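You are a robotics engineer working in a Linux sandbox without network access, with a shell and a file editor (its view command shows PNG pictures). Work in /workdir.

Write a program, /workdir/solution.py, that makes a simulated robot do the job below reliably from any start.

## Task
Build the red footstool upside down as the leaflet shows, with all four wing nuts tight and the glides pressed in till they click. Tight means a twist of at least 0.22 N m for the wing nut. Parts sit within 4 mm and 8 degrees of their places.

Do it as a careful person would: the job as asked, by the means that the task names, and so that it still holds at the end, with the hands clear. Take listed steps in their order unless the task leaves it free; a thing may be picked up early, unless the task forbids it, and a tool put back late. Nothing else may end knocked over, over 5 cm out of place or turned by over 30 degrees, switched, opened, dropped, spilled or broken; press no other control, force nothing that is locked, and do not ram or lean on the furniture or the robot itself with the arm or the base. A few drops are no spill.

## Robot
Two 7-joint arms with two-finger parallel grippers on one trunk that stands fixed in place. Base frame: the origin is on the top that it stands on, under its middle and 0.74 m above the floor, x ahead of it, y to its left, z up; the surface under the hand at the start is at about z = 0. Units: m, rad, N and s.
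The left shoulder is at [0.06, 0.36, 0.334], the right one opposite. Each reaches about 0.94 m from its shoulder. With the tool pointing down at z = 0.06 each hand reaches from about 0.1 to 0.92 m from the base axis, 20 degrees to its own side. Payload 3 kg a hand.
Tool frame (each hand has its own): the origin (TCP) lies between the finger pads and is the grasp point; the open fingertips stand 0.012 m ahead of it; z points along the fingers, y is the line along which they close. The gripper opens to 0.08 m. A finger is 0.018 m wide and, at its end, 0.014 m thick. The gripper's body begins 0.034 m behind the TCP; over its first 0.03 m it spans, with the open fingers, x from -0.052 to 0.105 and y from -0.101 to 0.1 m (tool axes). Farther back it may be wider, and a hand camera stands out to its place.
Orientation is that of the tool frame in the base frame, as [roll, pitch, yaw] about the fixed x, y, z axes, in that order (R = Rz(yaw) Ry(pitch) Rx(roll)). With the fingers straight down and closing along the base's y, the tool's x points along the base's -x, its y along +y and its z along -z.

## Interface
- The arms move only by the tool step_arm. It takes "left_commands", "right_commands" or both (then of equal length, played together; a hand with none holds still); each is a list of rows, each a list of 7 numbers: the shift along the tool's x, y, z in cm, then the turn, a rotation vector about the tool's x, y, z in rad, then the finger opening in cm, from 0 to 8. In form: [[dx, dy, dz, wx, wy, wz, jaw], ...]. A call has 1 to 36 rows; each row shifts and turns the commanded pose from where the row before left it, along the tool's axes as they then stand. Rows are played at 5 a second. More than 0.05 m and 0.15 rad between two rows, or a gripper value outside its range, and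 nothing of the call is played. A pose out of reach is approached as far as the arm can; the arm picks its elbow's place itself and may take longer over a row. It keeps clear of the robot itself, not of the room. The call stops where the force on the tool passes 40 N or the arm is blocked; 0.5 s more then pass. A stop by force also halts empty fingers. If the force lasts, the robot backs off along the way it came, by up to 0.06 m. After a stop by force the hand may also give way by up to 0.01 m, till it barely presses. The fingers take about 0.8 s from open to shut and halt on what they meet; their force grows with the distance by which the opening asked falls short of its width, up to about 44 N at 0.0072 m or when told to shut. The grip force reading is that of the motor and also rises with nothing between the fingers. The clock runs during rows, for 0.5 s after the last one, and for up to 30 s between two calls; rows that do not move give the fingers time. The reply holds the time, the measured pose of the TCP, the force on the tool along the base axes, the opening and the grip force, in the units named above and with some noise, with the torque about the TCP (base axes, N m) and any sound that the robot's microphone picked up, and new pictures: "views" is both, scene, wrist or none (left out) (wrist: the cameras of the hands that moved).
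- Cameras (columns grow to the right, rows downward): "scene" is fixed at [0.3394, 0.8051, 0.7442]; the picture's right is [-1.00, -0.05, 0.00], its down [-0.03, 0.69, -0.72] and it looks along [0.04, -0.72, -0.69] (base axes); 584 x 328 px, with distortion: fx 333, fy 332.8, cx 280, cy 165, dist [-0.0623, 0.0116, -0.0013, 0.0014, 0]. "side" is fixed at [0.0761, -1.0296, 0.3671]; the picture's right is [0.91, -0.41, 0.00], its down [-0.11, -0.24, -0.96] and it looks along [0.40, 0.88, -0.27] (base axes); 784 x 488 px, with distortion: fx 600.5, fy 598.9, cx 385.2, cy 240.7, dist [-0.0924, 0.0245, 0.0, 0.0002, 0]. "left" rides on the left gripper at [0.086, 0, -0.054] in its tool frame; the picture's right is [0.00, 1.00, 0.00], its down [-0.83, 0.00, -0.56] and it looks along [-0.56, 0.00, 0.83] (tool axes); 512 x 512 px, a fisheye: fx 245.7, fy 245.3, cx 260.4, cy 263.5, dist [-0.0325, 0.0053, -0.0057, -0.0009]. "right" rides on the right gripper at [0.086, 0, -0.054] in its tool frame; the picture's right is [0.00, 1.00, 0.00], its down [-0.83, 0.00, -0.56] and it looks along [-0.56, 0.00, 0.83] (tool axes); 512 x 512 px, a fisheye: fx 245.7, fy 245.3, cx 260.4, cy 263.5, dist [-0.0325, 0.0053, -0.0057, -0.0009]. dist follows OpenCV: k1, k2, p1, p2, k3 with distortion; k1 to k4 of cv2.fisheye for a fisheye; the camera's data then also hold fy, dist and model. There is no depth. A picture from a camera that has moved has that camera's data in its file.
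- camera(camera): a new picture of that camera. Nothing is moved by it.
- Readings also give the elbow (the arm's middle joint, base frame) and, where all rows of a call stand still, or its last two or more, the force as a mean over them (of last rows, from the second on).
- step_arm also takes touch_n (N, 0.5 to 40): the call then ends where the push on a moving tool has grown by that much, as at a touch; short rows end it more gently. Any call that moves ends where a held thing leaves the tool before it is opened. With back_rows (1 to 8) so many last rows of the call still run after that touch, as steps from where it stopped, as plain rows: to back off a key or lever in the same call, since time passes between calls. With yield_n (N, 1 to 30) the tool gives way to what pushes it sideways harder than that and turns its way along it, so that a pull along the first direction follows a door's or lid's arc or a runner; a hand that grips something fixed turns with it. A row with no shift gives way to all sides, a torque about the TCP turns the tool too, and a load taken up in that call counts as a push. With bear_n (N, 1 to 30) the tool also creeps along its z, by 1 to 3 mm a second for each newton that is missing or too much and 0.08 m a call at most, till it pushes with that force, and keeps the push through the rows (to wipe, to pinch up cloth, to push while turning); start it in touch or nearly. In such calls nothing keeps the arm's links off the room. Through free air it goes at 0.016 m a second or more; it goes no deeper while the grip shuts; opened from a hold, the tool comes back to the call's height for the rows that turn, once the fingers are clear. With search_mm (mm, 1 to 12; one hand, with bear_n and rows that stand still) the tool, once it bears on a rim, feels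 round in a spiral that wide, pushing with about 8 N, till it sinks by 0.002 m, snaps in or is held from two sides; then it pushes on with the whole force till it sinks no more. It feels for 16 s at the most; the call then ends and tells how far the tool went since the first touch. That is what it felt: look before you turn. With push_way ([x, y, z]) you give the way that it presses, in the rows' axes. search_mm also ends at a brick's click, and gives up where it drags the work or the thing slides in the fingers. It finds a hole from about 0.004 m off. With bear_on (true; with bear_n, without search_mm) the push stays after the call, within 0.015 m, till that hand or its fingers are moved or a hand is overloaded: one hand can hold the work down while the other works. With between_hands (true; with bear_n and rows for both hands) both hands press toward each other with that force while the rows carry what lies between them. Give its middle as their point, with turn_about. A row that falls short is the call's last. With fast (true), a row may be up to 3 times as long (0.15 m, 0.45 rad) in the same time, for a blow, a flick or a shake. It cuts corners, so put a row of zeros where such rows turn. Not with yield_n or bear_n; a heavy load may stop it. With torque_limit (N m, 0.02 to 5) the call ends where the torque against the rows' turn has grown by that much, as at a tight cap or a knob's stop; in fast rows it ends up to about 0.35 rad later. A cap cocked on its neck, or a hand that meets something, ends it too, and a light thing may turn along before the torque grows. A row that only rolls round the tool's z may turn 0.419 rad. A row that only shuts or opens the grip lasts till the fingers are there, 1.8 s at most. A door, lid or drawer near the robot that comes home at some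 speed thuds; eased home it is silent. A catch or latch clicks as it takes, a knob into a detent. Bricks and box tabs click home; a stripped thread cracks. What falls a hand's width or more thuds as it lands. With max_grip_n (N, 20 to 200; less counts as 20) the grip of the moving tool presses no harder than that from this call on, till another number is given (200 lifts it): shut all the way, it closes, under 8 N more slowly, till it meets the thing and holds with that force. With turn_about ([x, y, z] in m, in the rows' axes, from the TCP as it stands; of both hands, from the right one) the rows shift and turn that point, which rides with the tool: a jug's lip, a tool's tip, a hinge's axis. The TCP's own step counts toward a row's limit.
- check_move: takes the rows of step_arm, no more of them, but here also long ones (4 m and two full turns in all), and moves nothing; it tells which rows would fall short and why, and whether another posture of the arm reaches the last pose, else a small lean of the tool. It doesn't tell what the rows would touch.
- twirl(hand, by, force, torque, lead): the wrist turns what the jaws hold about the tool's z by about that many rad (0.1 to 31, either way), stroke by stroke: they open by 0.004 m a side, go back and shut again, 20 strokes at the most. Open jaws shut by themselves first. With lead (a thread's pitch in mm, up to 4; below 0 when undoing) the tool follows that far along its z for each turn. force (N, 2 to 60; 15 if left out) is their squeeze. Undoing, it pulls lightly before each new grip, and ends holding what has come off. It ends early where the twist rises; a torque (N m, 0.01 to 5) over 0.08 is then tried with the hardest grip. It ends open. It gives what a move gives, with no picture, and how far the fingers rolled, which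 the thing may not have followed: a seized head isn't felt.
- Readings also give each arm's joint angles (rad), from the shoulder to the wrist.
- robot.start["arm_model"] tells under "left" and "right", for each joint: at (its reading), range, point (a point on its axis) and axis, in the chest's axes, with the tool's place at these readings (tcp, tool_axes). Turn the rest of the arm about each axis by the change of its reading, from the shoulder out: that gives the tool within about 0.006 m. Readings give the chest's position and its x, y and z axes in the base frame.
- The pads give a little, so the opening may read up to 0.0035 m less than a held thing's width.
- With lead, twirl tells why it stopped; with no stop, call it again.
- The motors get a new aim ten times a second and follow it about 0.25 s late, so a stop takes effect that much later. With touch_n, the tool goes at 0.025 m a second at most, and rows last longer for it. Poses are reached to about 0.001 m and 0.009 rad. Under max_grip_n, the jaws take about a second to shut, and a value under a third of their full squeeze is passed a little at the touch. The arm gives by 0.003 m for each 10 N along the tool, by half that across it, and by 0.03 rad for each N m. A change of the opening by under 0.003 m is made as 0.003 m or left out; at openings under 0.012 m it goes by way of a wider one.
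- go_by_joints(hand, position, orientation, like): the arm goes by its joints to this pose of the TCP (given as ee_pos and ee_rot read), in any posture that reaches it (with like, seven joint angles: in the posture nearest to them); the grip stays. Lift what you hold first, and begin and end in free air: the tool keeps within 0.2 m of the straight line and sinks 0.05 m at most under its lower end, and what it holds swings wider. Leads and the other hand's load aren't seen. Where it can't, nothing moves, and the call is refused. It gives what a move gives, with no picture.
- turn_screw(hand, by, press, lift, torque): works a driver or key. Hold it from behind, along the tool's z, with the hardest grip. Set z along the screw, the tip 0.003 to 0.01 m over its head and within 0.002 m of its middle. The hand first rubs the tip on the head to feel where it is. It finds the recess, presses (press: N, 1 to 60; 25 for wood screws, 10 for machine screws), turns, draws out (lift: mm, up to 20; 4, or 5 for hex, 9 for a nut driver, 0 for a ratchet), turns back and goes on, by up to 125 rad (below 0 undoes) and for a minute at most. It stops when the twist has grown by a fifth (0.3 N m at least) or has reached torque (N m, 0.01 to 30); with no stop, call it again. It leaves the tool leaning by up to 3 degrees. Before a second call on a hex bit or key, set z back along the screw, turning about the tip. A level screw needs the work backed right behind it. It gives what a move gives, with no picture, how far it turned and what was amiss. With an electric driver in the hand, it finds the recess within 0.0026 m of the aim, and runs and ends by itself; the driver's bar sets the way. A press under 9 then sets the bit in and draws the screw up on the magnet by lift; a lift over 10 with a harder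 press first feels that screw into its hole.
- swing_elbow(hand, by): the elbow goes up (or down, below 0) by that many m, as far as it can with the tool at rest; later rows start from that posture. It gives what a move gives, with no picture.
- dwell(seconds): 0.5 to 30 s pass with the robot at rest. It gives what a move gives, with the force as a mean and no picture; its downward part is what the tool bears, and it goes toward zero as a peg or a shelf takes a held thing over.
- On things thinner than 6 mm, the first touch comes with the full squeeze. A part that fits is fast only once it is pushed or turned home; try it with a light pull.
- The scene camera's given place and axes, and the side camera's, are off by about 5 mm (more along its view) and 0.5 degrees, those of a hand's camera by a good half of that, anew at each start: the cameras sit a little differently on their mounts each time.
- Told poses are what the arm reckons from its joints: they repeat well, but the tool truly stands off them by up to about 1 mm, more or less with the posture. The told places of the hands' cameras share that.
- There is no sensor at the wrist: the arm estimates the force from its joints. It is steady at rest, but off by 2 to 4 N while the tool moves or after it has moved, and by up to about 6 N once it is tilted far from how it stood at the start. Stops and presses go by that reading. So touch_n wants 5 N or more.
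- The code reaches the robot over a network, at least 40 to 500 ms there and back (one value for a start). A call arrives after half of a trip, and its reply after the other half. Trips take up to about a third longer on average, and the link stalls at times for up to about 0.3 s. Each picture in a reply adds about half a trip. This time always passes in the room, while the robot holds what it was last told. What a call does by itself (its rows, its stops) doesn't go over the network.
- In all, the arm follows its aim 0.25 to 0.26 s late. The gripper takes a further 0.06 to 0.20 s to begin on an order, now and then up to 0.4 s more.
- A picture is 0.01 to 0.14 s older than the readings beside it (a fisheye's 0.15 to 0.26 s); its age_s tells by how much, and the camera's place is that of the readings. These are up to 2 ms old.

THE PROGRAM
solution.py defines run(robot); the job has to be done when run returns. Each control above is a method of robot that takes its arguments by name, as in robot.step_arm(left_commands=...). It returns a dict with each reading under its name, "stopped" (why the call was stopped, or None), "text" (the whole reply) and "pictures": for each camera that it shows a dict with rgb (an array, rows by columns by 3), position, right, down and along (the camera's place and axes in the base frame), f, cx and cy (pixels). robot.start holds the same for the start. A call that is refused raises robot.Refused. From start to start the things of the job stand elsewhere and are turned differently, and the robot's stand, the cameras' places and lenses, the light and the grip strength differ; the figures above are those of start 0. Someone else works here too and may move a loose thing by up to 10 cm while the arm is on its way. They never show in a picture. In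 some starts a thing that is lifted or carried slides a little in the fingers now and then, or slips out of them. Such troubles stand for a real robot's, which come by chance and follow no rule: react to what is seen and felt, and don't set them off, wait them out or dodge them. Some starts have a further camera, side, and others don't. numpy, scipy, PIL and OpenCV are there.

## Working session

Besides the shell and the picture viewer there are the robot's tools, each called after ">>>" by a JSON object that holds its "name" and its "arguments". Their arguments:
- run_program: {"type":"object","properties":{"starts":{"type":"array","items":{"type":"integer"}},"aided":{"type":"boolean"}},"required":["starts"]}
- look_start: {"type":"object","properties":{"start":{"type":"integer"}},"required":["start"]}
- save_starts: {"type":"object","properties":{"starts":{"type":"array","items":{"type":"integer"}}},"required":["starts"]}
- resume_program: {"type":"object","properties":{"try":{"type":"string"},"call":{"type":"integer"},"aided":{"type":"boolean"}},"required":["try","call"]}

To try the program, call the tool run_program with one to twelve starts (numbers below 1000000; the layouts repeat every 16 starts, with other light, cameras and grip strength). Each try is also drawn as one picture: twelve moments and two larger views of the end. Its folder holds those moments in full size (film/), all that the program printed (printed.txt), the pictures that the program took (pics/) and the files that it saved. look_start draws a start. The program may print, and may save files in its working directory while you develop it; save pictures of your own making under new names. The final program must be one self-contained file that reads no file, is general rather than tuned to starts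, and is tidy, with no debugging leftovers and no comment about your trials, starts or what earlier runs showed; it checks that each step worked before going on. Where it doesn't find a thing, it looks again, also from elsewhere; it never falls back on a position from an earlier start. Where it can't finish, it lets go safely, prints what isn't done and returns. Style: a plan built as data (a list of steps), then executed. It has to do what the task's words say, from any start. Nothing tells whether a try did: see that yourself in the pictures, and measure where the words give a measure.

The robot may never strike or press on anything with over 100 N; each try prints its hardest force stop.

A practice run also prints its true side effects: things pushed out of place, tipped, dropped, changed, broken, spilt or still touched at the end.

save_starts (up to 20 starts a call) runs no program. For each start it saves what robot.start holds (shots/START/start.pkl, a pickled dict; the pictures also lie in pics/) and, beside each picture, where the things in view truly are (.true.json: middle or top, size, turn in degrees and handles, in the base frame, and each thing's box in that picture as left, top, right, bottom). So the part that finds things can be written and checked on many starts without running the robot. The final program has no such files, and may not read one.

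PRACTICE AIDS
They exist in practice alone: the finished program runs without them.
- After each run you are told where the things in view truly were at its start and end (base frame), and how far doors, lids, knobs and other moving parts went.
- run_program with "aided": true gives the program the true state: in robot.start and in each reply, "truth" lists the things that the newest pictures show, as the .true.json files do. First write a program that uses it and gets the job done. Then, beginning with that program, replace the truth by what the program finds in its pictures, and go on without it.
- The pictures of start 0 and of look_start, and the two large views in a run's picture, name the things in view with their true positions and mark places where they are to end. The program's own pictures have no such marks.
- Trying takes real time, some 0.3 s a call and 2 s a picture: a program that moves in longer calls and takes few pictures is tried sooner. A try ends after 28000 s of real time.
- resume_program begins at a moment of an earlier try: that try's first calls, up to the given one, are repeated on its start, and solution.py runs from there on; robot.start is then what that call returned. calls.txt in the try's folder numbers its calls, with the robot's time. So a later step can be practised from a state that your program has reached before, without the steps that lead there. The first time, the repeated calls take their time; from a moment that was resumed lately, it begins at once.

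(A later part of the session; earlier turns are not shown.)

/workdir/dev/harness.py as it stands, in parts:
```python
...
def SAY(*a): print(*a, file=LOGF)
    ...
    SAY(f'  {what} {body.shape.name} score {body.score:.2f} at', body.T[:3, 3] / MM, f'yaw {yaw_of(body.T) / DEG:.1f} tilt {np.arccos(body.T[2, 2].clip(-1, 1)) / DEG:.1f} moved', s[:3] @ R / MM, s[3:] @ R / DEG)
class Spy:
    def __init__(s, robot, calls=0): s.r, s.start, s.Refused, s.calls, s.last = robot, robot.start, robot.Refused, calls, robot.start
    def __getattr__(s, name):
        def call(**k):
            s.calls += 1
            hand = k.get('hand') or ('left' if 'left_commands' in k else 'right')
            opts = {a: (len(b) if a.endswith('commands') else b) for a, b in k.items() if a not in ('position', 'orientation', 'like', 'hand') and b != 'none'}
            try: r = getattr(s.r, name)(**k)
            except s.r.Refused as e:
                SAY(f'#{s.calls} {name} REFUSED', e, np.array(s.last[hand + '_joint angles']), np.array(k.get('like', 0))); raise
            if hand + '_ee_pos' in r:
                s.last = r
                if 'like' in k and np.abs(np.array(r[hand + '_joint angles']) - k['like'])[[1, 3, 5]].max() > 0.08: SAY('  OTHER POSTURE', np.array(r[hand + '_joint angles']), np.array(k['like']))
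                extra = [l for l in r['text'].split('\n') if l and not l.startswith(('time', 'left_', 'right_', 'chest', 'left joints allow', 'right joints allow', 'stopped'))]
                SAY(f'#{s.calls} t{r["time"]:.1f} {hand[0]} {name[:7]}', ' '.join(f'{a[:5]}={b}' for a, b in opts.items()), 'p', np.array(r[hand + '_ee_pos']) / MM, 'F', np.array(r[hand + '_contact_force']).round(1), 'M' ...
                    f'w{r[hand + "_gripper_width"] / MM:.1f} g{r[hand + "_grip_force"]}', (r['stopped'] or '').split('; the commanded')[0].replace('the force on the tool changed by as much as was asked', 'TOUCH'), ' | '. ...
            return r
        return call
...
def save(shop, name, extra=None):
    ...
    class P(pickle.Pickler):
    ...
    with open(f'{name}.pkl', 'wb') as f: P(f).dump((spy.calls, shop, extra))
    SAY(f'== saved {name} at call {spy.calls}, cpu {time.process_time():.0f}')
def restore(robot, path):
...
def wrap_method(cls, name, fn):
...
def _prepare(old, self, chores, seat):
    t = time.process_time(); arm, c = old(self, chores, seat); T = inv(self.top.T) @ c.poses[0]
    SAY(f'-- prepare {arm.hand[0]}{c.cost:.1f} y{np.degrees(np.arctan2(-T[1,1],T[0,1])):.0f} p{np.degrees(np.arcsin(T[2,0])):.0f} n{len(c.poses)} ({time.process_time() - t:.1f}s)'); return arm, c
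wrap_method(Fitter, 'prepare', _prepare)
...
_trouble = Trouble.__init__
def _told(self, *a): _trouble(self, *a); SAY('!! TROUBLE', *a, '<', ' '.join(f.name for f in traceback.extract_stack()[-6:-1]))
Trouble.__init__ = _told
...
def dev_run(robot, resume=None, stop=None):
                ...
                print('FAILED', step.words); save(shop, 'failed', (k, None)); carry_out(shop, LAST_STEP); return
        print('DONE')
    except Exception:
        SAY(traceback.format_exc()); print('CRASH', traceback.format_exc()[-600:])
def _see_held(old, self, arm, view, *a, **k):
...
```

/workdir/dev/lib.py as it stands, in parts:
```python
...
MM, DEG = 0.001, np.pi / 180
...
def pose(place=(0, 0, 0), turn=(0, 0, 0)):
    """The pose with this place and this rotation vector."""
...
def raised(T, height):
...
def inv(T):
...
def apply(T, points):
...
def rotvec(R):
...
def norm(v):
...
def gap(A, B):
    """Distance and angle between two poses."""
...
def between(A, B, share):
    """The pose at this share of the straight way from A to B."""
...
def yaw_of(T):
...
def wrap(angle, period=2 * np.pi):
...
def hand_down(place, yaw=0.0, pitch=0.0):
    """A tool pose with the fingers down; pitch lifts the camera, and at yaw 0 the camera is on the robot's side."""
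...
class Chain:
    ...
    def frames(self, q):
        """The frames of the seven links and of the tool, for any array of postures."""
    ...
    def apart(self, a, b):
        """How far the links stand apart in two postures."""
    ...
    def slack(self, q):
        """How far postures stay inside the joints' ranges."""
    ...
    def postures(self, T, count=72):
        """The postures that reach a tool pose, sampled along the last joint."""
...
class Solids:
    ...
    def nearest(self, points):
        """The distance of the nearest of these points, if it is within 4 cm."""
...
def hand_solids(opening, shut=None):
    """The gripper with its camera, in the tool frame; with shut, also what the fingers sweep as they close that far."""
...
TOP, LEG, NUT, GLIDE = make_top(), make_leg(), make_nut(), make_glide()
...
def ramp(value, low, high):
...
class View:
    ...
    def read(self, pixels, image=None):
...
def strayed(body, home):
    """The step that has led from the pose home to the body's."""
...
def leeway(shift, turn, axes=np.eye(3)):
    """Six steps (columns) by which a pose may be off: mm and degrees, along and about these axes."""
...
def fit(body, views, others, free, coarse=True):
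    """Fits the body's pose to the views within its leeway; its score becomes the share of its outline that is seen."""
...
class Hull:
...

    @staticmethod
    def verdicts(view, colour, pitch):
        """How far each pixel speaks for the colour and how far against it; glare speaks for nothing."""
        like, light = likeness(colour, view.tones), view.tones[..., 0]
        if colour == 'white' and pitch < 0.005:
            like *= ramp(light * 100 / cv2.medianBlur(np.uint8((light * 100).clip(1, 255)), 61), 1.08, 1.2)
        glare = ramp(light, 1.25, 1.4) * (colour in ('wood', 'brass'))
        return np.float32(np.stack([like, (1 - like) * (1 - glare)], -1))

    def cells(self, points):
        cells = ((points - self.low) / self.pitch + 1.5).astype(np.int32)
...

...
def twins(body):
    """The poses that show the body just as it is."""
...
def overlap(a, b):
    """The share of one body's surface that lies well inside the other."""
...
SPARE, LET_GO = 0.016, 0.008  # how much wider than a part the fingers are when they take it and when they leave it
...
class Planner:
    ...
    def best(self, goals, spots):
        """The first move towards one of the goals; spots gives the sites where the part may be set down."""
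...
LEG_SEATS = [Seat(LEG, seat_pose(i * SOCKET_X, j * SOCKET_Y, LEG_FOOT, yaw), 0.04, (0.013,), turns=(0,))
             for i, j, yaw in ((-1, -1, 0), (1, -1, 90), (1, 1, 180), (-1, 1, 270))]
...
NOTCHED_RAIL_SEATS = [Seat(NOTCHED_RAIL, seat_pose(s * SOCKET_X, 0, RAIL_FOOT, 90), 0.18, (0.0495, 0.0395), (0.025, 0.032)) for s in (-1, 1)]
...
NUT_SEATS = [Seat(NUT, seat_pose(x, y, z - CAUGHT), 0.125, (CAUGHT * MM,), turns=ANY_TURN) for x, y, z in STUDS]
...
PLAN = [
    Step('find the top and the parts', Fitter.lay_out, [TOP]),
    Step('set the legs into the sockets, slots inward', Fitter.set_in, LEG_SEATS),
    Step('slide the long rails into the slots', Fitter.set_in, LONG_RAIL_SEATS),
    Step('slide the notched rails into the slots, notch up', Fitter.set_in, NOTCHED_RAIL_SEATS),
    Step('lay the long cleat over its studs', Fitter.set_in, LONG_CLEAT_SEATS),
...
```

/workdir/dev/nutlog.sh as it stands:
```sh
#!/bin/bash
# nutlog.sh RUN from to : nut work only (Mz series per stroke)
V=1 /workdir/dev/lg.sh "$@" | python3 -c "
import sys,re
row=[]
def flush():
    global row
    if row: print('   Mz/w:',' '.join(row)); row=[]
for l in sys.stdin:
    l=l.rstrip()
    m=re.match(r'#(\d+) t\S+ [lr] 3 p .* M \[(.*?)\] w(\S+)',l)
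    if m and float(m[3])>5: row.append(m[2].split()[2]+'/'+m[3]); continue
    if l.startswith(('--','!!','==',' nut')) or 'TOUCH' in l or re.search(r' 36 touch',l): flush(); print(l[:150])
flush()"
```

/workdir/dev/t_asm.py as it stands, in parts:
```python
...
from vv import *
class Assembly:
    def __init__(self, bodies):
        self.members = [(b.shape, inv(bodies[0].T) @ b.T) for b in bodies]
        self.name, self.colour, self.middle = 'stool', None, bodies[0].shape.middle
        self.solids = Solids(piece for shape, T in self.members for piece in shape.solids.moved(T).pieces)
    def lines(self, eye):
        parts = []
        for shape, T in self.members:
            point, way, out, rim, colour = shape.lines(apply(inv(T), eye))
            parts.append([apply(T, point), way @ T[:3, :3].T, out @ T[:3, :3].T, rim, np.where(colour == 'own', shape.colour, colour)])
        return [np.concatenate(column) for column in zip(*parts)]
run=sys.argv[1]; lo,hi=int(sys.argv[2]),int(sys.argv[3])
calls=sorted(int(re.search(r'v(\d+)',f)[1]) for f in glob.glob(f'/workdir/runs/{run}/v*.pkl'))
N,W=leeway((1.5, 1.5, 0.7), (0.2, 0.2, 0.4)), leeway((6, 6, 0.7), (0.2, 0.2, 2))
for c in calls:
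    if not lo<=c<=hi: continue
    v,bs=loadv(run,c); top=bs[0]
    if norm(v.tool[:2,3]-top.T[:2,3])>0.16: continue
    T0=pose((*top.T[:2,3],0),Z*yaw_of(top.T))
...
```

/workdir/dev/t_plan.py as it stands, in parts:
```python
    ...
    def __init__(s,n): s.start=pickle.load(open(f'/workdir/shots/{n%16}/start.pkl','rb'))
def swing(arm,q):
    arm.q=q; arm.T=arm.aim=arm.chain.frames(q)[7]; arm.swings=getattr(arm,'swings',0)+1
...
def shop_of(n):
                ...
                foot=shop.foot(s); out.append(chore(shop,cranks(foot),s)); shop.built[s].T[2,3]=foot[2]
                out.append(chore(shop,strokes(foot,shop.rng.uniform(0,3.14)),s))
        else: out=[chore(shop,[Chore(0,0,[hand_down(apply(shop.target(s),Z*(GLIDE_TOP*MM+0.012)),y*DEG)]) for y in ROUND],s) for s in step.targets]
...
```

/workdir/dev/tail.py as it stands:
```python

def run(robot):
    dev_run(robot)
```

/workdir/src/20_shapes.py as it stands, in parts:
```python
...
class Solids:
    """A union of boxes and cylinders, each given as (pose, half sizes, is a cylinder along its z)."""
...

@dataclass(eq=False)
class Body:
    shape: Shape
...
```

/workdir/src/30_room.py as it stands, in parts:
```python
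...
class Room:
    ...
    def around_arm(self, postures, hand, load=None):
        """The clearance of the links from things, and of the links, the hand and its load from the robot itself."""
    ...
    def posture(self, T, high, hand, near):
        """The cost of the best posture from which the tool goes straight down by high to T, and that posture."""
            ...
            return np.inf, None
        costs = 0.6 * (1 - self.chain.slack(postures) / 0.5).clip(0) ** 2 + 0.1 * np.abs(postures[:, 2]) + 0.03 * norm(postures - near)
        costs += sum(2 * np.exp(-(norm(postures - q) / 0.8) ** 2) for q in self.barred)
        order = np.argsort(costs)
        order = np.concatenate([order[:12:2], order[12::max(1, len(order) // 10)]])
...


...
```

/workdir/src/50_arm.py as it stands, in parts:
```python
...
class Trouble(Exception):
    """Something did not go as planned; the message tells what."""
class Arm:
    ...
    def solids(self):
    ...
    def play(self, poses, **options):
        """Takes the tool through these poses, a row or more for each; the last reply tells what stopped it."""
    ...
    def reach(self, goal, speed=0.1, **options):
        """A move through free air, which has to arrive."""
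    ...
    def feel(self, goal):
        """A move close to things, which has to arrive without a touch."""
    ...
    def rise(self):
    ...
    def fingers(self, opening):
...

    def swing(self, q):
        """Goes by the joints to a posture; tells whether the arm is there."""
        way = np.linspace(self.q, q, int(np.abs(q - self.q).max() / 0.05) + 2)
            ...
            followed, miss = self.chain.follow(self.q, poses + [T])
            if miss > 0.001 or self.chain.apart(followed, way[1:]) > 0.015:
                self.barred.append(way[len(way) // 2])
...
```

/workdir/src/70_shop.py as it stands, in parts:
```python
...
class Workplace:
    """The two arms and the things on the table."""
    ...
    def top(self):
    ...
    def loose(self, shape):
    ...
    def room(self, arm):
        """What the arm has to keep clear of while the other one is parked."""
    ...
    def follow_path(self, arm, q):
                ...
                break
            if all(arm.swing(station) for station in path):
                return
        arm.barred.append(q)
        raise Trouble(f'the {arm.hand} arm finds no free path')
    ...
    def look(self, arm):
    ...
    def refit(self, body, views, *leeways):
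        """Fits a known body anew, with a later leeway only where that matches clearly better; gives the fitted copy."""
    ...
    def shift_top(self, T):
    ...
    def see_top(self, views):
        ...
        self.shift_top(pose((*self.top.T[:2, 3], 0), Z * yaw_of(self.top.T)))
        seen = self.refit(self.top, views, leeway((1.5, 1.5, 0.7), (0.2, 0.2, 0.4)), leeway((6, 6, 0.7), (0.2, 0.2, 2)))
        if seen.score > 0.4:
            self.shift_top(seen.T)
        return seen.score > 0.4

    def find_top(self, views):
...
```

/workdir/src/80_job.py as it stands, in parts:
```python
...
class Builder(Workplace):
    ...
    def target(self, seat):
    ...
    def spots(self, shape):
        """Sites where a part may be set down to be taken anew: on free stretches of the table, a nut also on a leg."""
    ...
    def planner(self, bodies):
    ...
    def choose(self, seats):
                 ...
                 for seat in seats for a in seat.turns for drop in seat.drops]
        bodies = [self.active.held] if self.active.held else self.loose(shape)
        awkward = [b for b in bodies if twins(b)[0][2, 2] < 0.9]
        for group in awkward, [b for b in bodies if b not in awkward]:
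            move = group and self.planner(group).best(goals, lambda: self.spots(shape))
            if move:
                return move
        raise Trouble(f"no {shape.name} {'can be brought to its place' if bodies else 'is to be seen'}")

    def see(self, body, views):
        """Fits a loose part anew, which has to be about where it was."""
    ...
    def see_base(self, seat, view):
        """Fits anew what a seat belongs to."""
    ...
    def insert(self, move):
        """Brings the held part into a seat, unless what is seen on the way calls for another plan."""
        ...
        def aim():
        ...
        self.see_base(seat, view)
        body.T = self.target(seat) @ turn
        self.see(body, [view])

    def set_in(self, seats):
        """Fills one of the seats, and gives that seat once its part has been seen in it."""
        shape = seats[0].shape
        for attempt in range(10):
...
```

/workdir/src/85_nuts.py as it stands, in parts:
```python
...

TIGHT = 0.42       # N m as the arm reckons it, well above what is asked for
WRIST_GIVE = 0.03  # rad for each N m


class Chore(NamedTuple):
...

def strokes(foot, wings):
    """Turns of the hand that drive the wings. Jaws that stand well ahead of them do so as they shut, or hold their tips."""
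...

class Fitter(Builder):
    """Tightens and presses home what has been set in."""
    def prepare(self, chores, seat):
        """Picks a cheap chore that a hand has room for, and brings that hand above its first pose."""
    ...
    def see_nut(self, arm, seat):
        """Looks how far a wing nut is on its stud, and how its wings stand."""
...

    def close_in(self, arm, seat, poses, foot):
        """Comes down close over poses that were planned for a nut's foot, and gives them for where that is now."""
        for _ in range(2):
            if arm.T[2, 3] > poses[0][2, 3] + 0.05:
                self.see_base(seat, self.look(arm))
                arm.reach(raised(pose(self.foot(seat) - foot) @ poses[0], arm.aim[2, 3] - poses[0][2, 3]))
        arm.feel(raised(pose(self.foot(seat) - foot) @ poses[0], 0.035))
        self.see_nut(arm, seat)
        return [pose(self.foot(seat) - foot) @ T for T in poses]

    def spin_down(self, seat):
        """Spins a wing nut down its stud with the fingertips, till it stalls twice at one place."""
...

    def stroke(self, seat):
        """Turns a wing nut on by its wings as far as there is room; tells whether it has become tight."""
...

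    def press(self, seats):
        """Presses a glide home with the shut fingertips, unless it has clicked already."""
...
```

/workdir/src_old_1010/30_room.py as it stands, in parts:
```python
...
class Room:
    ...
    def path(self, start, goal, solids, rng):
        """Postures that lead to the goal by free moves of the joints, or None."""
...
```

```bash
cd /workdir && dev/nutlog.sh 031_start14 650 960 | cut -c1-260
```

```text
== saved s6_4 at call 650, cpu 108
-- prepare l0.0 y-179 p7 n12 (1.7s)
 nut wing nut 0.55 [373.3 -52.9 122.4] yaw -88.6 tilt 0.0 moved [-0.1 -0.5 0.3] [0.0 0.1 -179.3]
#662 t1298.3 l 36 touch=10 p [383.7 -74.4 138.8] F [4.9 3.9 1] M [-0.19 0.27 -0.17] w0.0 g28.3
 nut wing nut 0.45 [373.2 -52.6 120.5] yaw -3.3 tilt 0.0 moved [-0.3 -0.1 -1.9] [0.0 0.0 85.3]
#670 t1314.2 l 36 touch=10 p [357.1 -65 138.8] F [0.9 1.7 0.3] M [-0.16 0.11 -0.1] w0.0 g28.0 row3 TOUCH
 nut wing nut 0.64 [373.2 -52.4 119.7] yaw -95.1 tilt 0.0 moved [-0.0 0.1 -0.7] [0.0 -0.0 -91.8]
#678 t1339.3 l 36 touch=10 p [362.6 -75 139.3] F [2.3 1.4 -0.1] M [0.02 0.23 -0.13] w0.0 g28.2
 nut wing nut 0.58 [373 -52.6 117.1] yaw -61.9 tilt 0.0 moved [0.2 -0.1 -2.6] [-0.0 0.0 33.2]
#686 t1357.1 l 36 touch=10 p [366.4 -31.5 138.1] F [1.6 2.9 0.5] M [-0.25 0.16 -0.02] w0.0 g27.5 row6 TOUCH
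#688 t1359.8 l 5 touch=10 p [369.3 -31.9 138] F [0.5 1.7 0.8] M [-0.03 0.02 -0.06] w0.0 g27.9 row3 TOUCH
 nut wing nut 0.55 [374.4 -52.9 116.7] yaw 46.1 tilt 0.0 moved [0.9 1.1 -0.3] [-0.0 -0.0 107.9]
-- prepare l0.0 y171 p0 n4 (0.5s)
 nut wing nut 0.60 [374.4 -52.8 116.7] yaw 46.6 tilt 0.0 moved [0.3 0.3 -0.0] [-0.0 0.0 0.5]
   Mz/w: -0.08/42.3 -0.03/13.6 -0.05/13.6 -0.01/13.6 0.02/13.6 -0.07/13.6 0.15/13.6 0.06/13.6 0.14/13.6 0.09/13.6 0.13/13.6 0.18/13.6
 nut wing nut 0.51 [374.5 -52.5 116.4] yaw 3.7 tilt 0.0 moved [0.2 0.1 -0.3] [0.0 0 -42.9]
-- prepare l2.8 y-99 p-10 n2 (4.7s)
!! TROUBLE the stool is not where it was < close_in <lambda> _see_nut see_nut see_base
 nut wing nut 0.51 [374.5 -52.5 116.5] yaw 3.7 tilt 0.0 moved [0.0 0.0 0.0] [-0 0.0 -0]
-- review [374.7 -52.8 170.1]
-- prepare l0.0 y-179 p7 n12 (1.9s)
 nut wing nut 0.41 [374.3 -52.7 116.4] yaw 4.9 tilt 0.0 moved [0.2 0.0 -0.1] [-0.0 -0.0 1.2]
#748 t1457.5 l 36 touch=10 p [391.4 -37.3 138.3] F [1.6 3.9 2.6] M [-0.16 0.32 -0.17] w0.0 g27.9 row5 TOUCH
#750 t1459.6 l 5 touch=10 p [391.8 -37.8 138.3] F [2.9 2.1 0.6] M [-0.23 0.35 -0.09] w0.0 g28.4 row2 TOUCH
 nut wing nut 0.59 [374.6 -55.4 116.7] yaw 2.9 tilt 0.0 moved [0.0 -2.6 0.2] [-0.0 -0.0 -1.9]
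-- prepare l2.1 y76 p20 n3 (4.5s)
 nut wing nut 0.65 [374.8 -56.0 117.0] yaw 3.8 tilt 0.0 moved [-0.2 0.5 -0.0] [0.0 0.0 1.0]
   Mz/w: -0.16/42.1 -0.01/33.4 -0.01/33.4 0.17/33.6 0.15/33.6 0.05/33.6 -0.03/33.8 0.05/33.8 0.16/33.8
 nut wing nut 0.69 [374.9 -56.1 116.6] yaw -3.1 tilt 0.0 moved [0.1 -0.1 -0.3] [0.0 0.0 -6.9]
-- prepare l2.1 y76 p20 n3 (3.8s)
 nut wing nut 0.67 [375.0 -55.9 116.5] yaw -4.1 tilt 0.0 moved [-0.4 0.3 -0.4] [0.0 -0.0 -1.0]
   Mz/w: -0.09/41.6 -0.13/32.7 -0.05/32.7 0.15/32.7 0.07/32.7 0.21/32.7 0.23/32.9 0.24/33.1 0.12/33.6
 nut wing nut 0.63 [374.7 -56.0 116.6] yaw -17.8 tilt 0.0 moved [-0.3 -0.1 0.1] [-0.0 0.0 -13.6]
-- prepare r2.1 y79 p20 n3 (4.8s)
 nut wing nut 0.60 [373.6 -56.2 116.2] yaw -19.3 tilt 0.0 moved [-0.0 -0.2 -0.4] [-0 -0.0 -1.5]
   Mz/w: -0.06/42.8 0.29/29.7 0.45/29.4 0.47/29.2
 nut wing nut 0.52 [371.6 -55.5 116.3] yaw -34.2 tilt 0.0 moved [-2.2 0.0 0.1] [-0 0.0 -14.8]
== saved s7_1 at call 827, cpu 139
-- prepare r0.0 y-179 p7 n12 (0.2s)
 nut wing nut 0.39 [371.6 60.3 122.7] yaw 29.8 tilt 0.0 moved [-0.3 -0.5 0.6] [0.0 -0.0 -0.7]
#840 t1621.3 r 36 touch=10 p [389 75.9 139.3] F [-3.8 2 -1] M [-0.19 -0.09 -0.21] w0.0 g26.8
 nut wing nut 0.58 [371.4 60.6 120.2] yaw -90.1 tilt 0.0 moved [0.0 0.3 -2.4] [0.0 -0.0 -119.8]
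#847 t1648.0 r 36 touch=10 p [360.3 38.6 139] F [0.5 1.8 -2] M [-0.25 0.28 -0.07] w0.0 g26.8
 nut wing nut 0.56 [371.6 60.4 117.4] yaw -68.2 tilt 0.0 moved [0.2 0.1 -2.7] [-0.0 -0 21.8]
#854 t1666.3 r 36 touch=10 p [388.4 68.2 138.6] F [-0.8 0.6 -1.2] M [-0.11 0.11 -0.22] w0.0 g27.0 row10 TOUCH
#856 t1669.1 r 5 touch=10 p [387.6 66.3 138.5] F [-1.1 1.6 -2.3] M [-0.26 -0.07 -0.16] w0.0 g27.2 row3 TOUCH
 nut wing nut 0.48 [371.3 57.4 116.7] yaw -41.7 tilt 0.0 moved [2.7 -1.4 -0.7] [0.0 -0.0 26.5]
-- prepare r1.1 y-102 p20 n3 (1.8s)
 nut wing nut 0.47 [371.5 57.0 116.3] yaw -42.1 tilt 0.0 moved [0.7 0.0 -0.5] [-0.0 0 -0.4]
   Mz/w: -0.12/41.6 -0.03/13.6 -0.02/13.6 0.01/13.8 -0.01/13.8 0.05/13.8 0.1/13.8 0.17/13.8 0.31/13.8
 nut wing nut 0.51 [371.7 56.6 116.4] yaw -75.2 tilt 0.0 moved [0.4 -0.1 0.1] [0.0 0.0 -33.1]
-- prepare r1.0 y154 p-0 n4 (2.7s)
 nut wing nut 0.57 [370.7 57.5 116.8] yaw -74.6 tilt 0.0 moved [-0.8 -0.2 0.4] [0 -0.0 0.6]
   Mz/w: -0.04/41.9 0.06/33.4 -0.08/33.4 0.17/33.6 0.13/33.8 0.12/33.8 0.18/33.8 0.07/33.6 -0.01/33.4 -0.24/32.7 -0.26/32.2 -0.28/31.5
 nut wing nut 0.57 [371.3 57.7 116.4] yaw -75.1 tilt 0.0 moved [-0.0 0.5 -0.4] [0.0 0.0 -0.5]
-- prepare r1.0 y153 p0 n4 (2.6s)
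 nut wing nut 0.57 [370.7 57.6 116.4] yaw -75.5 tilt 0.0 moved [0.0 -0.1 0.0] [-0 -0 -0.3]
   Mz/w: -0.2/42.6 -0.01/33.4 -0.06/33.4 0.22/33.4 0.05/33.8 0.03/33.8 0.05/33.8 0.25/33.6 -0.01/33.4 -0.14/32.7 -0.15/32.2 -0.19/31.5
 nut wing nut 0.58 [371.1 57.8 116.5] yaw -75.9 tilt 0.0 moved [-0.0 0.4 0.0] [0 -0 -0.4]
-- prepare r1.0 y154 p0 n4 (2.0s)
 nut wing nut 0.56 [371.0 57.9 116.0] yaw -74.5 tilt 0.0 moved [1.8 -0.3 -0.5] [0.0 0.0 1.2]
   Mz/w: -0.13/42.6 -0.14/33.4 -0.08/33.4 0.22/33.4 0.13/33.8 0.06/33.8 0.16/33.8 0.22/33.6 -0.03/33.4 -0.06/32.7 -0.16/32.2 -0.18/31.5
```

```bash
cd /workdir && python3 - <<'EOF'
import re
def sub(path, old, new, count=1):
    s=open(path).read()
    assert old in s, (path, old)
    open(path,'w').write(s.replace(old,new,count))
# assembly
sub('src/20_shapes.py','''@dataclass(eq=False)
class Body:''','''class Assembly:
    """Several bodies as one shape for the cameras, in the frame of the first."""

    def __init__(self, bodies):
        self.members = [(body.shape, inv(bodies[0].T) @ body.T) for body in bodies]
        self.middle = bodies[0].shape.middle
        self.solids = Solids(piece for shape, T in self.members for piece in shape.solids.moved(T).pieces)

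    def lines(self, eye):
        parts = []
        for shape, T in self.members:
            point, way, out, rim, colour = shape.lines(apply(inv(T), eye))
            parts.append([apply(T, point), way @ T[:3, :3].T, out @ T[:3, :3].T, rim, np.where(colour == 'own', shape.colour, colour)])
        return [np.concatenate(column) for column in zip(*parts)]


@dataclass(eq=False)
class Body:''')
sub('src/70_shop.py','''        seen = self.refit(self.top, views, leeway((1.5, 1.5, 0.7), (0.2, 0.2, 0.4)), leeway((6, 6, 0.7), (0.2, 0.2, 2)))
        if seen.score > 0.4:
            self.shift_top(seen.T)
        return seen.score > 0.4
''','''        stool = [self.top, *self.built.values()]
        others = [b for b in self.things if b not in stool]
        rough = fit(Body(Assembly(stool), self.top.T), views, others, leeway((6, 6, 0.7), (0.2, 0.2, 2)))
        stayed, moved = (fit(Body(TOP, T), views, others + stool[1:], leeway((1, 1, 0.5), (0.2, 0.2, 0.3)), coarse=False)
                         for T in (self.top.T, rough.T))
        shifted = stayed.score < 0.7 and np.greater(gap(rough.T, self.top.T), (0.003, 0.02)).any()
        seen = moved if shifted or moved.score > stayed.score + 0.08 else stayed
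        if max(seen.score, rough.score) > 0.4:
            self.shift_top(seen.T)
        return max(seen.score, rough.score) > 0.4
''')
sub('src/70_shop.py','''            if all(arm.swing(station) for station in path):
                return
''','''            if all(arm.swing(station, room) for station in path) or np.less(gap(arm.T, arm.chain.frames(q)[7]), (0.003, 0.03)).all():
                return
''')
sub('src/50_arm.py','''    def swing(self, q):
        """Goes by the joints to a posture; tells whether the arm is there."""''','''    def swing(self, q, room):
        """Goes by the joints to a posture, or by rows where the robot won't; tells whether the arm is in that posture."""''')
sub('src/50_arm.py','''            if miss > 0.001 or self.chain.apart(followed, way[1:]) > 0.015:''','''            if miss > 0.001 or self.chain.slack(followed).min() < 0.03 or room.around_arm(followed, self.gripper, self.load).min() < -0.002:''')
sub('src/30_room.py','''0.1 * np.abs(postures[:, 2]) + 0.03 * norm(postures - near)
''','''0.1 * np.abs(postures[:, 2]) + 0.03 * norm(postures - near)
        costs += ramp(postures[:, 3], 2.7, 2.85) * ramp(np.abs(postures[:, 2]), 1.0, 1.5)  # folded and rolled over
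''')
# seat check
sub('src/80_job.py','''        body.T = self.target(seat) @ turn
        self.see(body, [view])
''','''        body.T = self.target(seat) @ turn
        seen = self.refit(body, [view], leeway((1, 1, 0.2 + site.drop / MM * (seat.shape is GLIDE)), (0.3, 0.3, 1.5)))
        if seen.score < 0.33:
            raise Trouble(f'the {seat.shape.name} is not to be seen in its place')
        body.T = seen.T
''')
sub('src/80_job.py','''        bodies = [self.active.held] if self.active.held else self.loose(shape)
        awkward = [b for b in bodies if twins(b)[0][2, 2] < 0.9]
        for group in awkward, [b for b in bodies if b not in awkward]:
            move = group and self.planner(group).best(goals, lambda: self.spots(shape))
            if move:
''','''        bodies = [self.active.held] if self.active.held else self.loose(shape)
        misplaced = [b for b in bodies if any(overlap(b, Body(shape, goal.T)) > 0.05 for goal in goals)]
        awkward = [b for b in bodies if twins(b)[0][2, 2] < 0.9]
        for group in [misplaced] if misplaced else [awkward, [b for b in bodies if b not in awkward]]:
            move = group and self.planner(group).best(goals, lambda: self.spots(shape))
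            if move:
''')
EOF
cat > /tmp/nuts_new.py <<'EOF'
import re
s=open('/workdir/src/85_nuts.py').read()
a=s.index('def strokes('); b=s.index('class Fitter')
s=s[:a]+'''def strokes(foot, wings, twist):
    """Turns of the hand that drive the wings on from this twist: the jaws shut on them from ahead, and then sweep on."""
    out = []
    for (height, pitch, lag, most), ahead, half, sweep in itertools.product(BITES, range(6, 55, 3), (0, 180), (0, 12, 24, 36)):
        gain, after = ahead - lag + sweep, twist + (ahead - lag) * STIFFNESS
        if ahead <= most and gain > 8 and after < TIGHT + 0.2:
            poses = [hand_down(foot + Z * height * MM, wings + (half - ahead - k) * DEG, pitch * DEG) for k in range(0, sweep + 1, 12)]
            short = max(0, TIGHT + 0.08 - twist - gain * STIFFNESS)
            out.append(Chore(abs(pitch) / 60 + ramp(np.abs(ahead - 30), 15, 30) + 7 * short, 0.042, poses))
    return out


'''+s[b:]
s=s.replace('''TIGHT = 0.42       # N m as the arm reckons it, well above what is asked for
WRIST_GIVE = 0.03  # rad for each N m
''','''TIGHT = 0.4        # N m as the arm reckons it, well above what is asked for
STIFFNESS = 0.008  # N m for each degree that a nut turns once it bears
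WRIST_GIVE = 0.03  # rad for each N m
# Ways to take the wings, above the hub or on it: the tool's height (mm) and pitch, and how far the wings lag behind
# the jaws when these are shut and may lag when they are open (degrees).
BITES = [(24.3, 0, 0, 54), (18, 0, 27, 54), (19, 10, 25, 51), (19, -10, 25, 51), (20, 20, 23, 45), (21, 30, 21, 39)]
''')
a=s.index('    def close_in('); b=s.index('    def spin_down(')
s=s[:a]+'''    def close_in(self, arm, seat, poses, foot):
        """Comes down close over poses that were planned for a nut's foot, and gives them for where that is now."""
        if arm.T[2, 3] > poses[0][2, 3] + 0.05:
            self.see_base(seat, self.look(arm))
            arm.reach(raised(pose(self.foot(seat) - foot) @ poses[0], arm.aim[2, 3] - poses[0][2, 3]))
        arm.feel(raised(pose(self.foot(seat) - foot) @ poses[0], 0.03))
        self.see_nut(arm, seat)
        return [pose(self.foot(seat) - foot) @ T for T in poses]

'''+s[b:]
a=s.index('    def stroke('); b=s.index('    def press(')
s=s[:a]+'''    def stroke(self, seat, before):
        """Turns a wing nut on by its wings, till it is tight or there is no more room; gives the twist that it took."""
        foot = self.foot(seat)
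        arm, chore = self.prepare(strokes(foot, yaw_of(self.built[seat].T), before), seat)
        poses = self.close_in(arm, seat, chore.poses, foot)
        wings = yaw_of(self.built[seat].T)
        arm.feel(poses[0])

        def twist(T):
            arm.play([T] * 3)
            return (arm.torque[2] + rotvec(arm.T @ inv(T))[2] / WRIST_GIVE) / 2

        idle, twists = twist(poses[0]), [0]
        arm.fingers(0)
        for T in [poses[0]] * 2 + [between(A, B, s) for A, B in zip(poses, poses[1:]) for s in (1 / 3, 2 / 3, 1)]:
            twists.append(twist(T) - idle)
            if min(twists[-2:]) > TIGHT:
                break
        arm.fingers(chore.opening)
        arm.reach(raised(arm.aim, 0.03), 0.05)
        self.see_nut(arm, seat)
        arm.rise()
        if wrap(wings - yaw_of(self.built[seat].T) - 60 * DEG, np.pi) < -56 * DEG:
            self.mishaps.append(poses[0])
        return np.mean(twists[-2:])

    def tighten(self, seats):
        seat, twist = seats[0], 0
        for attempt in range(10):
            if self.built[seat].T[2, 3] > self.foot(seat)[2] + 0.002 or (attempt % 3 == 2 and twist < 0.1):
                self.spin_down(seat)
            twist = self.stroke(seat, max(twist, 0.05))
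            if twist > TIGHT:
                return seat
        raise Trouble('the wing nut does not get tight')

'''+s[b:]
open('/workdir/src/85_nuts.py','w').write(s)
EOF
python3 /tmp/nuts_new.py && sed -i 's/def swing(arm,q):/def swing(arm,q,room=None):/; s/strokes(foot,shop.rng.uniform(0,3.14))/strokes(foot,shop.rng.uniform(0,3.14),0.1)/' dev/t_plan.py && ./build.sh dev/tail.py && cat > dev/t_cover.py <<'EOF'
import sys; sys.path.insert(0,'/workdir/dev')
from t_plan import *
def built_shop(n):
    shop=shop_of(n)
    for step in PLAN[1:7]:
        sh=step.targets[0].shape; loose=shop.loose(sh)
        for k,s in enumerate(step.targets):
            b=loose[k] if k<len(loose) else Body(sh,np.eye(4))
            if k>=len(loose): shop.bodies.append(b)
            b.T=shop.target(s); shop.built[s]=b
    return shop
lib.Workplace.travel=lambda self,arm,q:None
if __name__=='__main__':
  for n in map(int,sys.argv[1:]):
    shop=built_shop(n); print('layout',n,shop.top.T[:2,3].round(2),round(yaw_of(shop.top.T)/DEG))
    for s in NUT_SEATS:
        foot=shop.foot(s); shop.built[s].T[2,3]=foot[2]; out=[]; t=time.time()
        for w in range(0,180,12):
            wings=yaw_of(shop.top.T)-w*DEG
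            try:
                arm,c=shop.prepare(strokes(foot,wings,0.1),s); T=c.poses[-1]; h=(T[2,3]-foot[2])*1000
                lag=next(b[2] for b in BITES if abs(b[0]-h)<0.05)
                gain=wrap(wings-np.arctan2(-T[0,1],T[1,1])-45*DEG,np.pi)/DEG+45-lag
                out.append(f'{gain:.0f}{"w" if lag==0 else "p%.0f"%(np.arcsin(T[2,0])/DEG)}')
            except Trouble: out.append('--')
        print('  ',s.T[:2,3],' '.join(out),f'{time.time()-t:.0f}s',flush=True)
EOF
cd dev; export OMP_NUM_THREADS=1; (timeout 280 python3 t_cover.py 14 0 > /tmp/a.txt 2>&1 & timeout 280 /usr/bin/time -f %MkB python3 t_cover.py 1 5 > /tmp/b.txt 2>&1; wait); cat /tmp/a.txt /tmp/b.txt
```

```text
layout 14 [0.37 0.01] 91
   [0.058 0.   ] 9w 54w 57w 57w 57w 51w 39w 30w 18w 9w 46p20 45w 39w 27w 15w 26s
   [-0.058  0.   ] 9w 54w 54w 57w 57w 48w 42w 30w 18w 9w 54w 45w 39w 27w 15w 25s
   [0.   0.04] 48w 36w 24w 12w 27p30 15p30 50p10 48w 48w 48w 48w 45w 51w 51w 51w 19s
   [ 0.   -0.04] 48w 36w 24w 12w 27p30 15p30 50p10 56p10 48w 48w 51w 48w 57w 57w 57w 19s
layout 0 [ 0.37 -0.06] -89
   [0.058 0.   ] 9w 54w 54w 57w 57w 48w 42w 30w 18w 9w 54w 45w 39w 27w 15w 26s
   [-0.058  0.   ] 9w 54w 57w 57w 57w 48w 42w 30w 18w 9w 46p20 45w 39w 27w 15w 25s
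   [0.   0.04] 48w 36w 24w 12w 27p30 15p30 50p10 56p10 48w 48w 51w 48w 51w 51w 51w 20s
   [ 0.   -0.04] 48w 36w 24w 12w 27p30 15p30 50p-10 56p10 48w 48w 51w 45w 51w 51w 51w 20s
timeout: failed to run command ‘/usr/bin/time’: No such file or directory
```

```bash
cd /workdir && cat > /tmp/nuts_new.py <<'EOF'
s=open('/workdir/src/85_nuts.py').read()
a=s.index('def strokes('); b=s.index('class Fitter')
s=s[:a]+'''def strokes(foot, wings, twist):
    """Turns of the hand that drive the wings on from this twist: the jaws shut on them from ahead, and then sweep on."""
    out = []
    for (height, pitch, lag, most), ahead, half, sweep in itertools.product(BITES, range(6, 79, 3), (0, 180), (0, 12, 24, 36)):
        by_tips = ahead > most
        shut = 0 if by_tips else ahead - lag
        if shut + sweep > 4 and twist + shut * STIFFNESS < AMPLE + 0.2 and not (by_tips and pitch):
            poses = [hand_down(foot + Z * height * MM, wings + (half - ahead - k) * DEG, pitch * DEG) for k in range(0, sweep + 1, 12)]
            short = max(0, AMPLE + 0.05 - twist - (shut + sweep) * STIFFNESS)
            cost = abs(pitch) / 60 + ramp(np.abs(ahead - 30), 15, 30) + 7 * short + by_tips * (2 + ahead / 40)
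            out.append(Chore(cost, 0.042, poses))
    return out


'''+s[b:]
s=s.replace('''TIGHT = 0.4        # N m as the arm reckons it, well above what is asked for
''','''TIGHT = 0.33       # N m as the arm reckons it, well above what is asked for
AMPLE = 0.44       # N m at which a stroke ends
''')
a=s.index('        def twist(T):'); b=s.index('    def tighten(')
s=s[:a]+'''        idle, twists = self.twist(arm, poses[0], 2), [0]
        arm.fingers(0)
        for T in poses[:1] + [between(A, B, s) for A, B in zip(poses, poses[1:]) for s in (1 / 3, 2 / 3, 1)]:
            twists.append(self.twist(arm, T, 1) - idle)
            if np.mean(twists[-2:]) > AMPLE:
                break
        loaded = self.twist(arm, T, 3)
        arm.fingers(chore.opening)
        idle = self.twist(arm, T, 3)
        arm.reach(raised(arm.aim, 0.03), 0.05)
        self.see_nut(arm, seat)
        arm.rise()
        if wrap(wings - yaw_of(self.built[seat].T) - 60 * DEG, np.pi) < -57 * DEG:
            self.mishaps.append(poses[0])
        return loaded - idle

'''+s[b:]
s=s.replace('''    def stroke(self, seat, before):''','''    @staticmethod
    def twist(arm, T, count):
        """The torque about the upright at this pose, from so many readings of the torque and of how far the wrist gives."""
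        readings = []
        for _ in range(count):
            arm.play([T] * 3)
            readings += [arm.torque[2], rotvec(arm.T @ inv(T))[2] / WRIST_GIVE]
        return np.mean(readings)

    def stroke(self, seat, before):''')
s=s.replace('''            twist = self.stroke(seat, max(twist, 0.05))
            if twist > TIGHT:
''','''            twist = self.stroke(seat, max(twist, 0.05))
            if twist > TIGHT - 0.01 * attempt * (attempt < 6):
''').replace('''            if twist > TIGHT - 0.01 * attempt * (attempt < 6):
''','''            if twist > TIGHT:
''').replace("for attempt in range(10):\n            if self.built","for attempt in range(8):\n            if self.built")
open('/workdir/src/85_nuts.py','w').write(s)

h=open('/workdir/dev/harness.py').read()
h=h.replace('''            s.calls += 1
''','''            s.calls += 1
            if s.last.get('time', 0) > LIMIT or TROUBLES[0] > MAX_TROUBLES: raise Abort('dev cap')
''').replace('class Spy:','''LIMIT, MAX_TROUBLES, TROUBLES = 2700, 9, [0]
class Abort(Exception): pass
class Spy:''').replace("def _told(self, *a): _trouble(self, *a);","def _told(self, *a): _trouble(self, *a); TROUBLES[0] += 1;")
h=h.replace('''    except Exception:
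        SAY(traceback''','''    except Abort: print('ABORTED in', step.words); save(shop, 'failed', (k, None))
    except Exception:
        SAY(traceback''')
h=h.replace("print('DONE')","print('DONE', Spy.peak())").replace("    def __getattr__(s, name):","    @staticmethod\n    def peak(): import resource; return resource.getrusage(resource.RUSAGE_SELF).ru_maxrss // 1024\n    def __getattr__(s, name):")
h=h.replace("cpu {time.process_time():.0f}')","cpu {time.process_time():.0f} t{spy.last.get(\"time\", 0):.0f} mem {Spy.peak()}')")
h+='''def _stroke(old, self, seat, before):
    w = yaw_of(self.built[seat].T); r = old(self, seat, before)
    SAY(f'-- stroke from {before:.2f} to {r:.2f}, wings advanced {wrap(w - yaw_of(self.built[seat].T) - 1, np.pi) / DEG + 57.3:.0f}'); return r
wrap_method(Fitter, 'stroke', _stroke)
def _twist(arm, T, count):
    readings = []
    for _ in range(count):
        arm.play([T] * 3); readings.append([arm.torque[2], rotvec(arm.T @ inv(T))[2] / WRIST_GIVE])
    SAY('  twist', count, np.mean(readings, 0), f'w{arm.width / MM:.1f}'); return np.mean(readings)
Fitter.twist = staticmethod(_twist)
def _see_top(old, self, views):
    before = self.top.T; r = old(self, views); s = strayed(self.top, before)
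    SAY(f'  top {r} at', self.top.T[:3, 3] / MM, 'moved', s[:3] / MM, f'{s[5] / DEG:.1f}'); return r
wrap_method(Workplace, 'see_top', _see_top)
'''
h=h.replace("""n{len(c.poses)} ({time""","""n{len(c.poses)} h{(c.poses[0][2,3] - self.target(seat)[2,3]) * 1000 + 6:.0f} ({time""")
open('/workdir/dev/harness.py','w').write(h)
EOF
python3 /tmp/nuts_new.py && ./build.sh dev/tail.py && sed -n '/def stroke(/,/def press/p' src/85_nuts.py; cat dev/lg.sh; cd dev; export OMP_NUM_THREADS=1; timeout 200 python3 t_plan.py 14
```

```text
    def stroke(self, seat, before):
        """Turns a wing nut on by its wings, till it is tight or there is no more room; gives the twist that it took."""
        foot = self.foot(seat)
        arm, chore = self.prepare(strokes(foot, yaw_of(self.built[seat].T), before), seat)
        poses = self.close_in(arm, seat, chore.poses, foot)
        wings = yaw_of(self.built[seat].T)
        arm.feel(poses[0])

        idle, twists = self.twist(arm, poses[0], 2), [0]
        arm.fingers(0)
        for T in poses[:1] + [between(A, B, s) for A, B in zip(poses, poses[1:]) for s in (1 / 3, 2 / 3, 1)]:
            twists.append(self.twist(arm, T, 1) - idle)
            if np.mean(twists[-2:]) > AMPLE:
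                break
        loaded = self.twist(arm, T, 3)
        arm.fingers(chore.opening)
        idle = self.twist(arm, T, 3)
        arm.reach(raised(arm.aim, 0.03), 0.05)
        self.see_nut(arm, seat)
        arm.rise()
        if wrap(wings - yaw_of(self.built[seat].T) - 60 * DEG, np.pi) < -57 * DEG:
            self.mishaps.append(poses[0])
        return loaded - idle

    def tighten(self, seats):
        seat, twist = seats[0], 0
        for attempt in range(8):
            if self.built[seat].T[2, 3] > self.foot(seat)[2] + 0.002 or (attempt % 3 == 2 and twist < 0.1):
                self.spin_down(seat)
            twist = self.stroke(seat, max(twist, 0.05))
            if twist > TIGHT:
                return seat
        raise Trouble('the wing nut does not get tight')

    def press(self, seats):
#!/bin/bash
# compact log: lg.sh RUN [from_call [to_call]]   (env V=1 keeps force/torque and look rows)
python3 - "$@" <<'PY'
import sys,re,glob,os
f=glob.glob(f'/workdir/runs/{sys.argv[1]}*/log.txt')[0]; a=int(sys.argv[2]) if len(sys.argv)>2 else 0; b=int(sys.argv[3]) if len(sys.argv)>3 else 1e9
call=0; V=os.environ.get('V')
for l in open(f):
    m=re.match(r'#(\d+)',l); call=int(m[1]) if m else call
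    if not a<=call<=b: continue
    l=re.sub(r'step_ar (right|left_)=','',l.rstrip()); l=re.sub(r' +',' ',l).replace('[ ','[').replace(' ]',']').replace('views=wrist','V').replace('go_by_j','J')
    l=re.sub(r'stopped in row (\d+) \((right|left) hand\):',r'row\1',l); l=re.sub(r'(\d)\.(?=[ \]])',r'\1',l)
    if l.startswith((' refit',' held',' nut',' found')): l=re.sub(r'(\.\d)\d(?=[ \]])',lambda m:m[1],l.split(' at ')[1]).join([l.split(' at ')[0].replace('score ','')+' ',''])
    if not V:
        l=re.sub(r' M \[.*?\]','',l); l=re.sub(r' g[\d.]+','',l)
        if ' V ' in l: l=l.split(' ')[0]+' V'
        f3=re.search(r' F \[(.*?)\]',l)
        if f3 and max(abs(float(x)) for x in f3[1].split())<5: l=l.replace(f3[0],'')
    print(l[:230])
PY
layout 14
  leg 6s: l0.6 x0 z152 p-0 | l0.4 x0 z152 p-0 | l0.7 x0 z152 p-0 | l3.0 x0 z152 p50
  long rail 3s: r1.9 x-15 z30 p-0 d25 | r1.1 x-22 z41 p-0
  notched rail 11s: r2.6 x-36 z51 p10 d32 | r3.5 x-36 z51 p10 d32
  long cleat 1s: l1.4 x20 z13 p-0
  short cleat 1s: l0.4 x0 z13 p-0
  wing nut 13s: r2.4 x0 z13 p-0 | r2.3 x0 z14 p10 | r2.4 x0 z15 p-10 | l3.4 x0 z16 p30
  wing nut 10s: l0.0 y-179 p7 n12 | l0.4 y-87 p-0 n1 | l0.0 y1 p7 n12 | r2.3 y26 p0 n1 | r0.0 y-101 p7 n12 | r0.0 y-137 p-0 n4 | r0.0 y-53 p7 n12 | r0.0 y42 p0 n3
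  glide 6s: r0.5 x0 z24 p-0 d4 | r2.1 x0 z26 p-20 d4 | r2.1 x1 z26 p20 d4 | l1.7 x0 z26 p20 d4
  glide 0s: l0.0 y1 p-0 n1 | l0.0 y1 p-0 n1 | l0.0 y1 p-0 n1 | l0.0 y1 p-0 n1
```

```bash
cd /workdir && cat > dev/t_notch.py <<'EOF'
import sys; sys.path.insert(0,'/workdir/dev')
from dv import *
legs=np.concatenate([apply(s.T,LEG.cloud) for s in LEG_SEATS]); seat=NOTCHED_RAIL_SEATS[0].T
hand=hand_solids(0.016+LET_GO,0.016)
print('rows pitch, cols x; lowest TCP z (over rail foot when home) with 3 mm (and 1.5 mm) room')
xs=range(-52,-8,3)
print('     ',' '.join(f'{x:7d}' for x in xs))
for pitch in range(0,61,5):
    row=[]
    for x in xs:
        res=[]
        for need in (0.003,0.0015):
            z=130
            while z>40:
                T=seat@hand_down((-x*MM,0,(z-1)*MM),0,pitch*DEG)
                if hand.nearest(apply(inv(T),legs))<need: break
                z-=1
            res.append(z)
        row.append(f'{res[0]:3d}/{res[1]:3d}')
    print(f'{pitch:4d} ',' '.join(row))
EOF
OMP_NUM_THREADS=1 python3 dev/t_notch.py
```

```text
rows pitch, cols x; lowest TCP z (over rail foot when home) with 3 mm (and 1.5 mm) room
          -52     -49     -46     -43     -40     -37     -34     -31     -28     -25     -22     -19     -16     -13     -10
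   0  130/130 130/130 130/130 130/130 130/130 130/126 127/126 127/126 127/126 127/126 127/126 127/126 127/126 127/126 127/126
   5  130/130 130/130 130/130 130/130 130/130 130/130 130/130 130/130 130/130 130/130 130/130 130/130 130/130 130/130 130/130
  10  130/130 130/130 130/130 130/130 130/130 130/130 130/130 130/130 130/130 130/130 130/130 130/130 130/130 130/130 130/130
  15  130/130 130/130 130/130 130/130 130/130 130/130 130/130 130/130 130/130 130/130 130/130 130/130 130/130 130/130 130/130
  20  130/130 130/130 130/130 130/130 130/130 130/130 130/130 130/130 130/130 130/130 130/130 130/130 130/130 130/130 130/130
  25  130/130 130/130 130/130 130/130 130/130 130/130 130/130 130/130 130/130 130/130 130/130 130/130 130/130 130/130 130/130
  30  130/130 130/130 130/130 130/130 130/130 130/130 130/130 130/130 130/130 130/130 130/130 130/130 130/130 130/130 130/130
  35  130/130 130/130 130/130 130/130 130/130 130/130 130/130 130/130 130/130 130/130 130/130 130/130 130/130 130/130 130/130
  40  130/130 130/130 130/130 130/130 130/130 130/130 130/130 130/130 130/130 130/130 130/130 130/130 130/130 130/130 130/130
  45  130/130 130/130 130/130 130/130 130/130 130/130 130/130 130/130 130/130 130/130 130/130 130/130 130/130 130/130 130/130
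  50  130/130 130/130 130/130 130/130 130/130 130/130 130/130 130/130 130/130 130/130 130/130 130/130 130/130 130/130 130/130
  55  130/130 130/130 130/130 130/130 130/130 130/130 130/130 130/130 130/130 130/130 130/130 130/130 130/130 130/130 130/130
  60  130/130 130/130 130/130 130/130 130/130 130/130 130/130 130/130 130/130 130/130 130/130 130/130 130/130 130/130 130/130
```

```bash
cd /workdir && sed -i 's/hand_down((-x\*MM/hand_down((x*MM/; s/xs=range(-52,-8,3)/xs=range(-50,1,3)/' dev/t_notch.py && sed -i 's/z=130/z=135/' dev/t_notch.py && OMP_NUM_THREADS=1 python3 dev/t_notch.py
```

```text
rows pitch, cols x; lowest TCP z (over rail foot when home) with 3 mm (and 1.5 mm) room
          -50     -47     -44     -41     -38     -35     -32     -29     -26     -23     -20     -17     -14     -11      -8      -5      -2
   0  134/133 134/133 134/133 134/133 134/132 107/105 107/105 106/ 92  95/ 93  96/ 94  97/ 95 107/ 97 109/107 111/109 113/111 115/113 117/115
   5  133/132 133/131 133/131 132/130 104/103 104/102  90/ 88  91/ 89  92/ 90 100/ 91 103/101 104/102 106/104 108/106 109/107 111/109 113/111
  10  132/130 131/130 130/101 102/100  85/ 84  86/ 84  87/ 85  95/ 86  97/ 95  98/ 97  99/ 98 101/ 99 102/101 103/102 105/103 106/105 120/112
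  15  133/128 129/ 98  82/ 80  82/ 80  82/ 81  90/ 81  92/ 90  93/ 91  94/ 92  95/ 93  96/ 94  97/ 95  98/ 96 106/ 97 117/112 129/123 135/134
  20  135/ 97  78/ 77  78/ 77  87/ 85  87/ 86  88/ 87  89/ 87  90/ 88  90/ 89  91/ 90  92/ 90  93/ 91 118/114 126/122 135/130 135/135 135/135
  25  135/ 96  96/ 82  84/ 82  84/ 83  85/ 83  85/ 84  86/ 84  86/ 84  89/ 85  93/ 91 120/ 91 127/123 133/130 135/135 135/135 135/135 135/135
  30  135/129  96/ 79  81/ 79  82/ 79  87/ 84  92/ 89  97/ 94 101/ 99 101/ 99 129/126 134/131 135/135 135/135 135/135 135/135 135/135 135/135
  35  135/135  95/ 90  97/ 94 101/ 98 105/103 109/107 109/107 109/107 135/134 135/135 135/135 135/135 135/135 135/135 135/135 135/135 135/135
  40  135/135 127/107 113/111 116/114 118/116 118/116 118/116 135/133 135/135 135/135 135/135 135/135 135/135 135/135 135/135 135/135 135/135
  45  135/134 126/121 126/124 127/125 127/125 127/125 135/125 135/135 135/135 135/135 135/135 135/135 135/135 135/135 135/135 135/135 135/135
  50  135/135 135/134 135/134 135/134 135/134 135/135 135/135 135/135 135/135 135/135 135/135 135/135 135/135 135/135 135/135 135/135 135/135
  55  135/135 135/135 135/135 135/135 135/135 135/135 135/135 135/135 135/135 135/135 135/135 135/135 135/135 135/135 135/135 135/135 135/135
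  60  135/135 135/135 135/135 135/135 135/135 135/135 135/135 135/135 135/135 135/135 135/135 135/135 135/135 135/135 135/135 135/135 135/135
```

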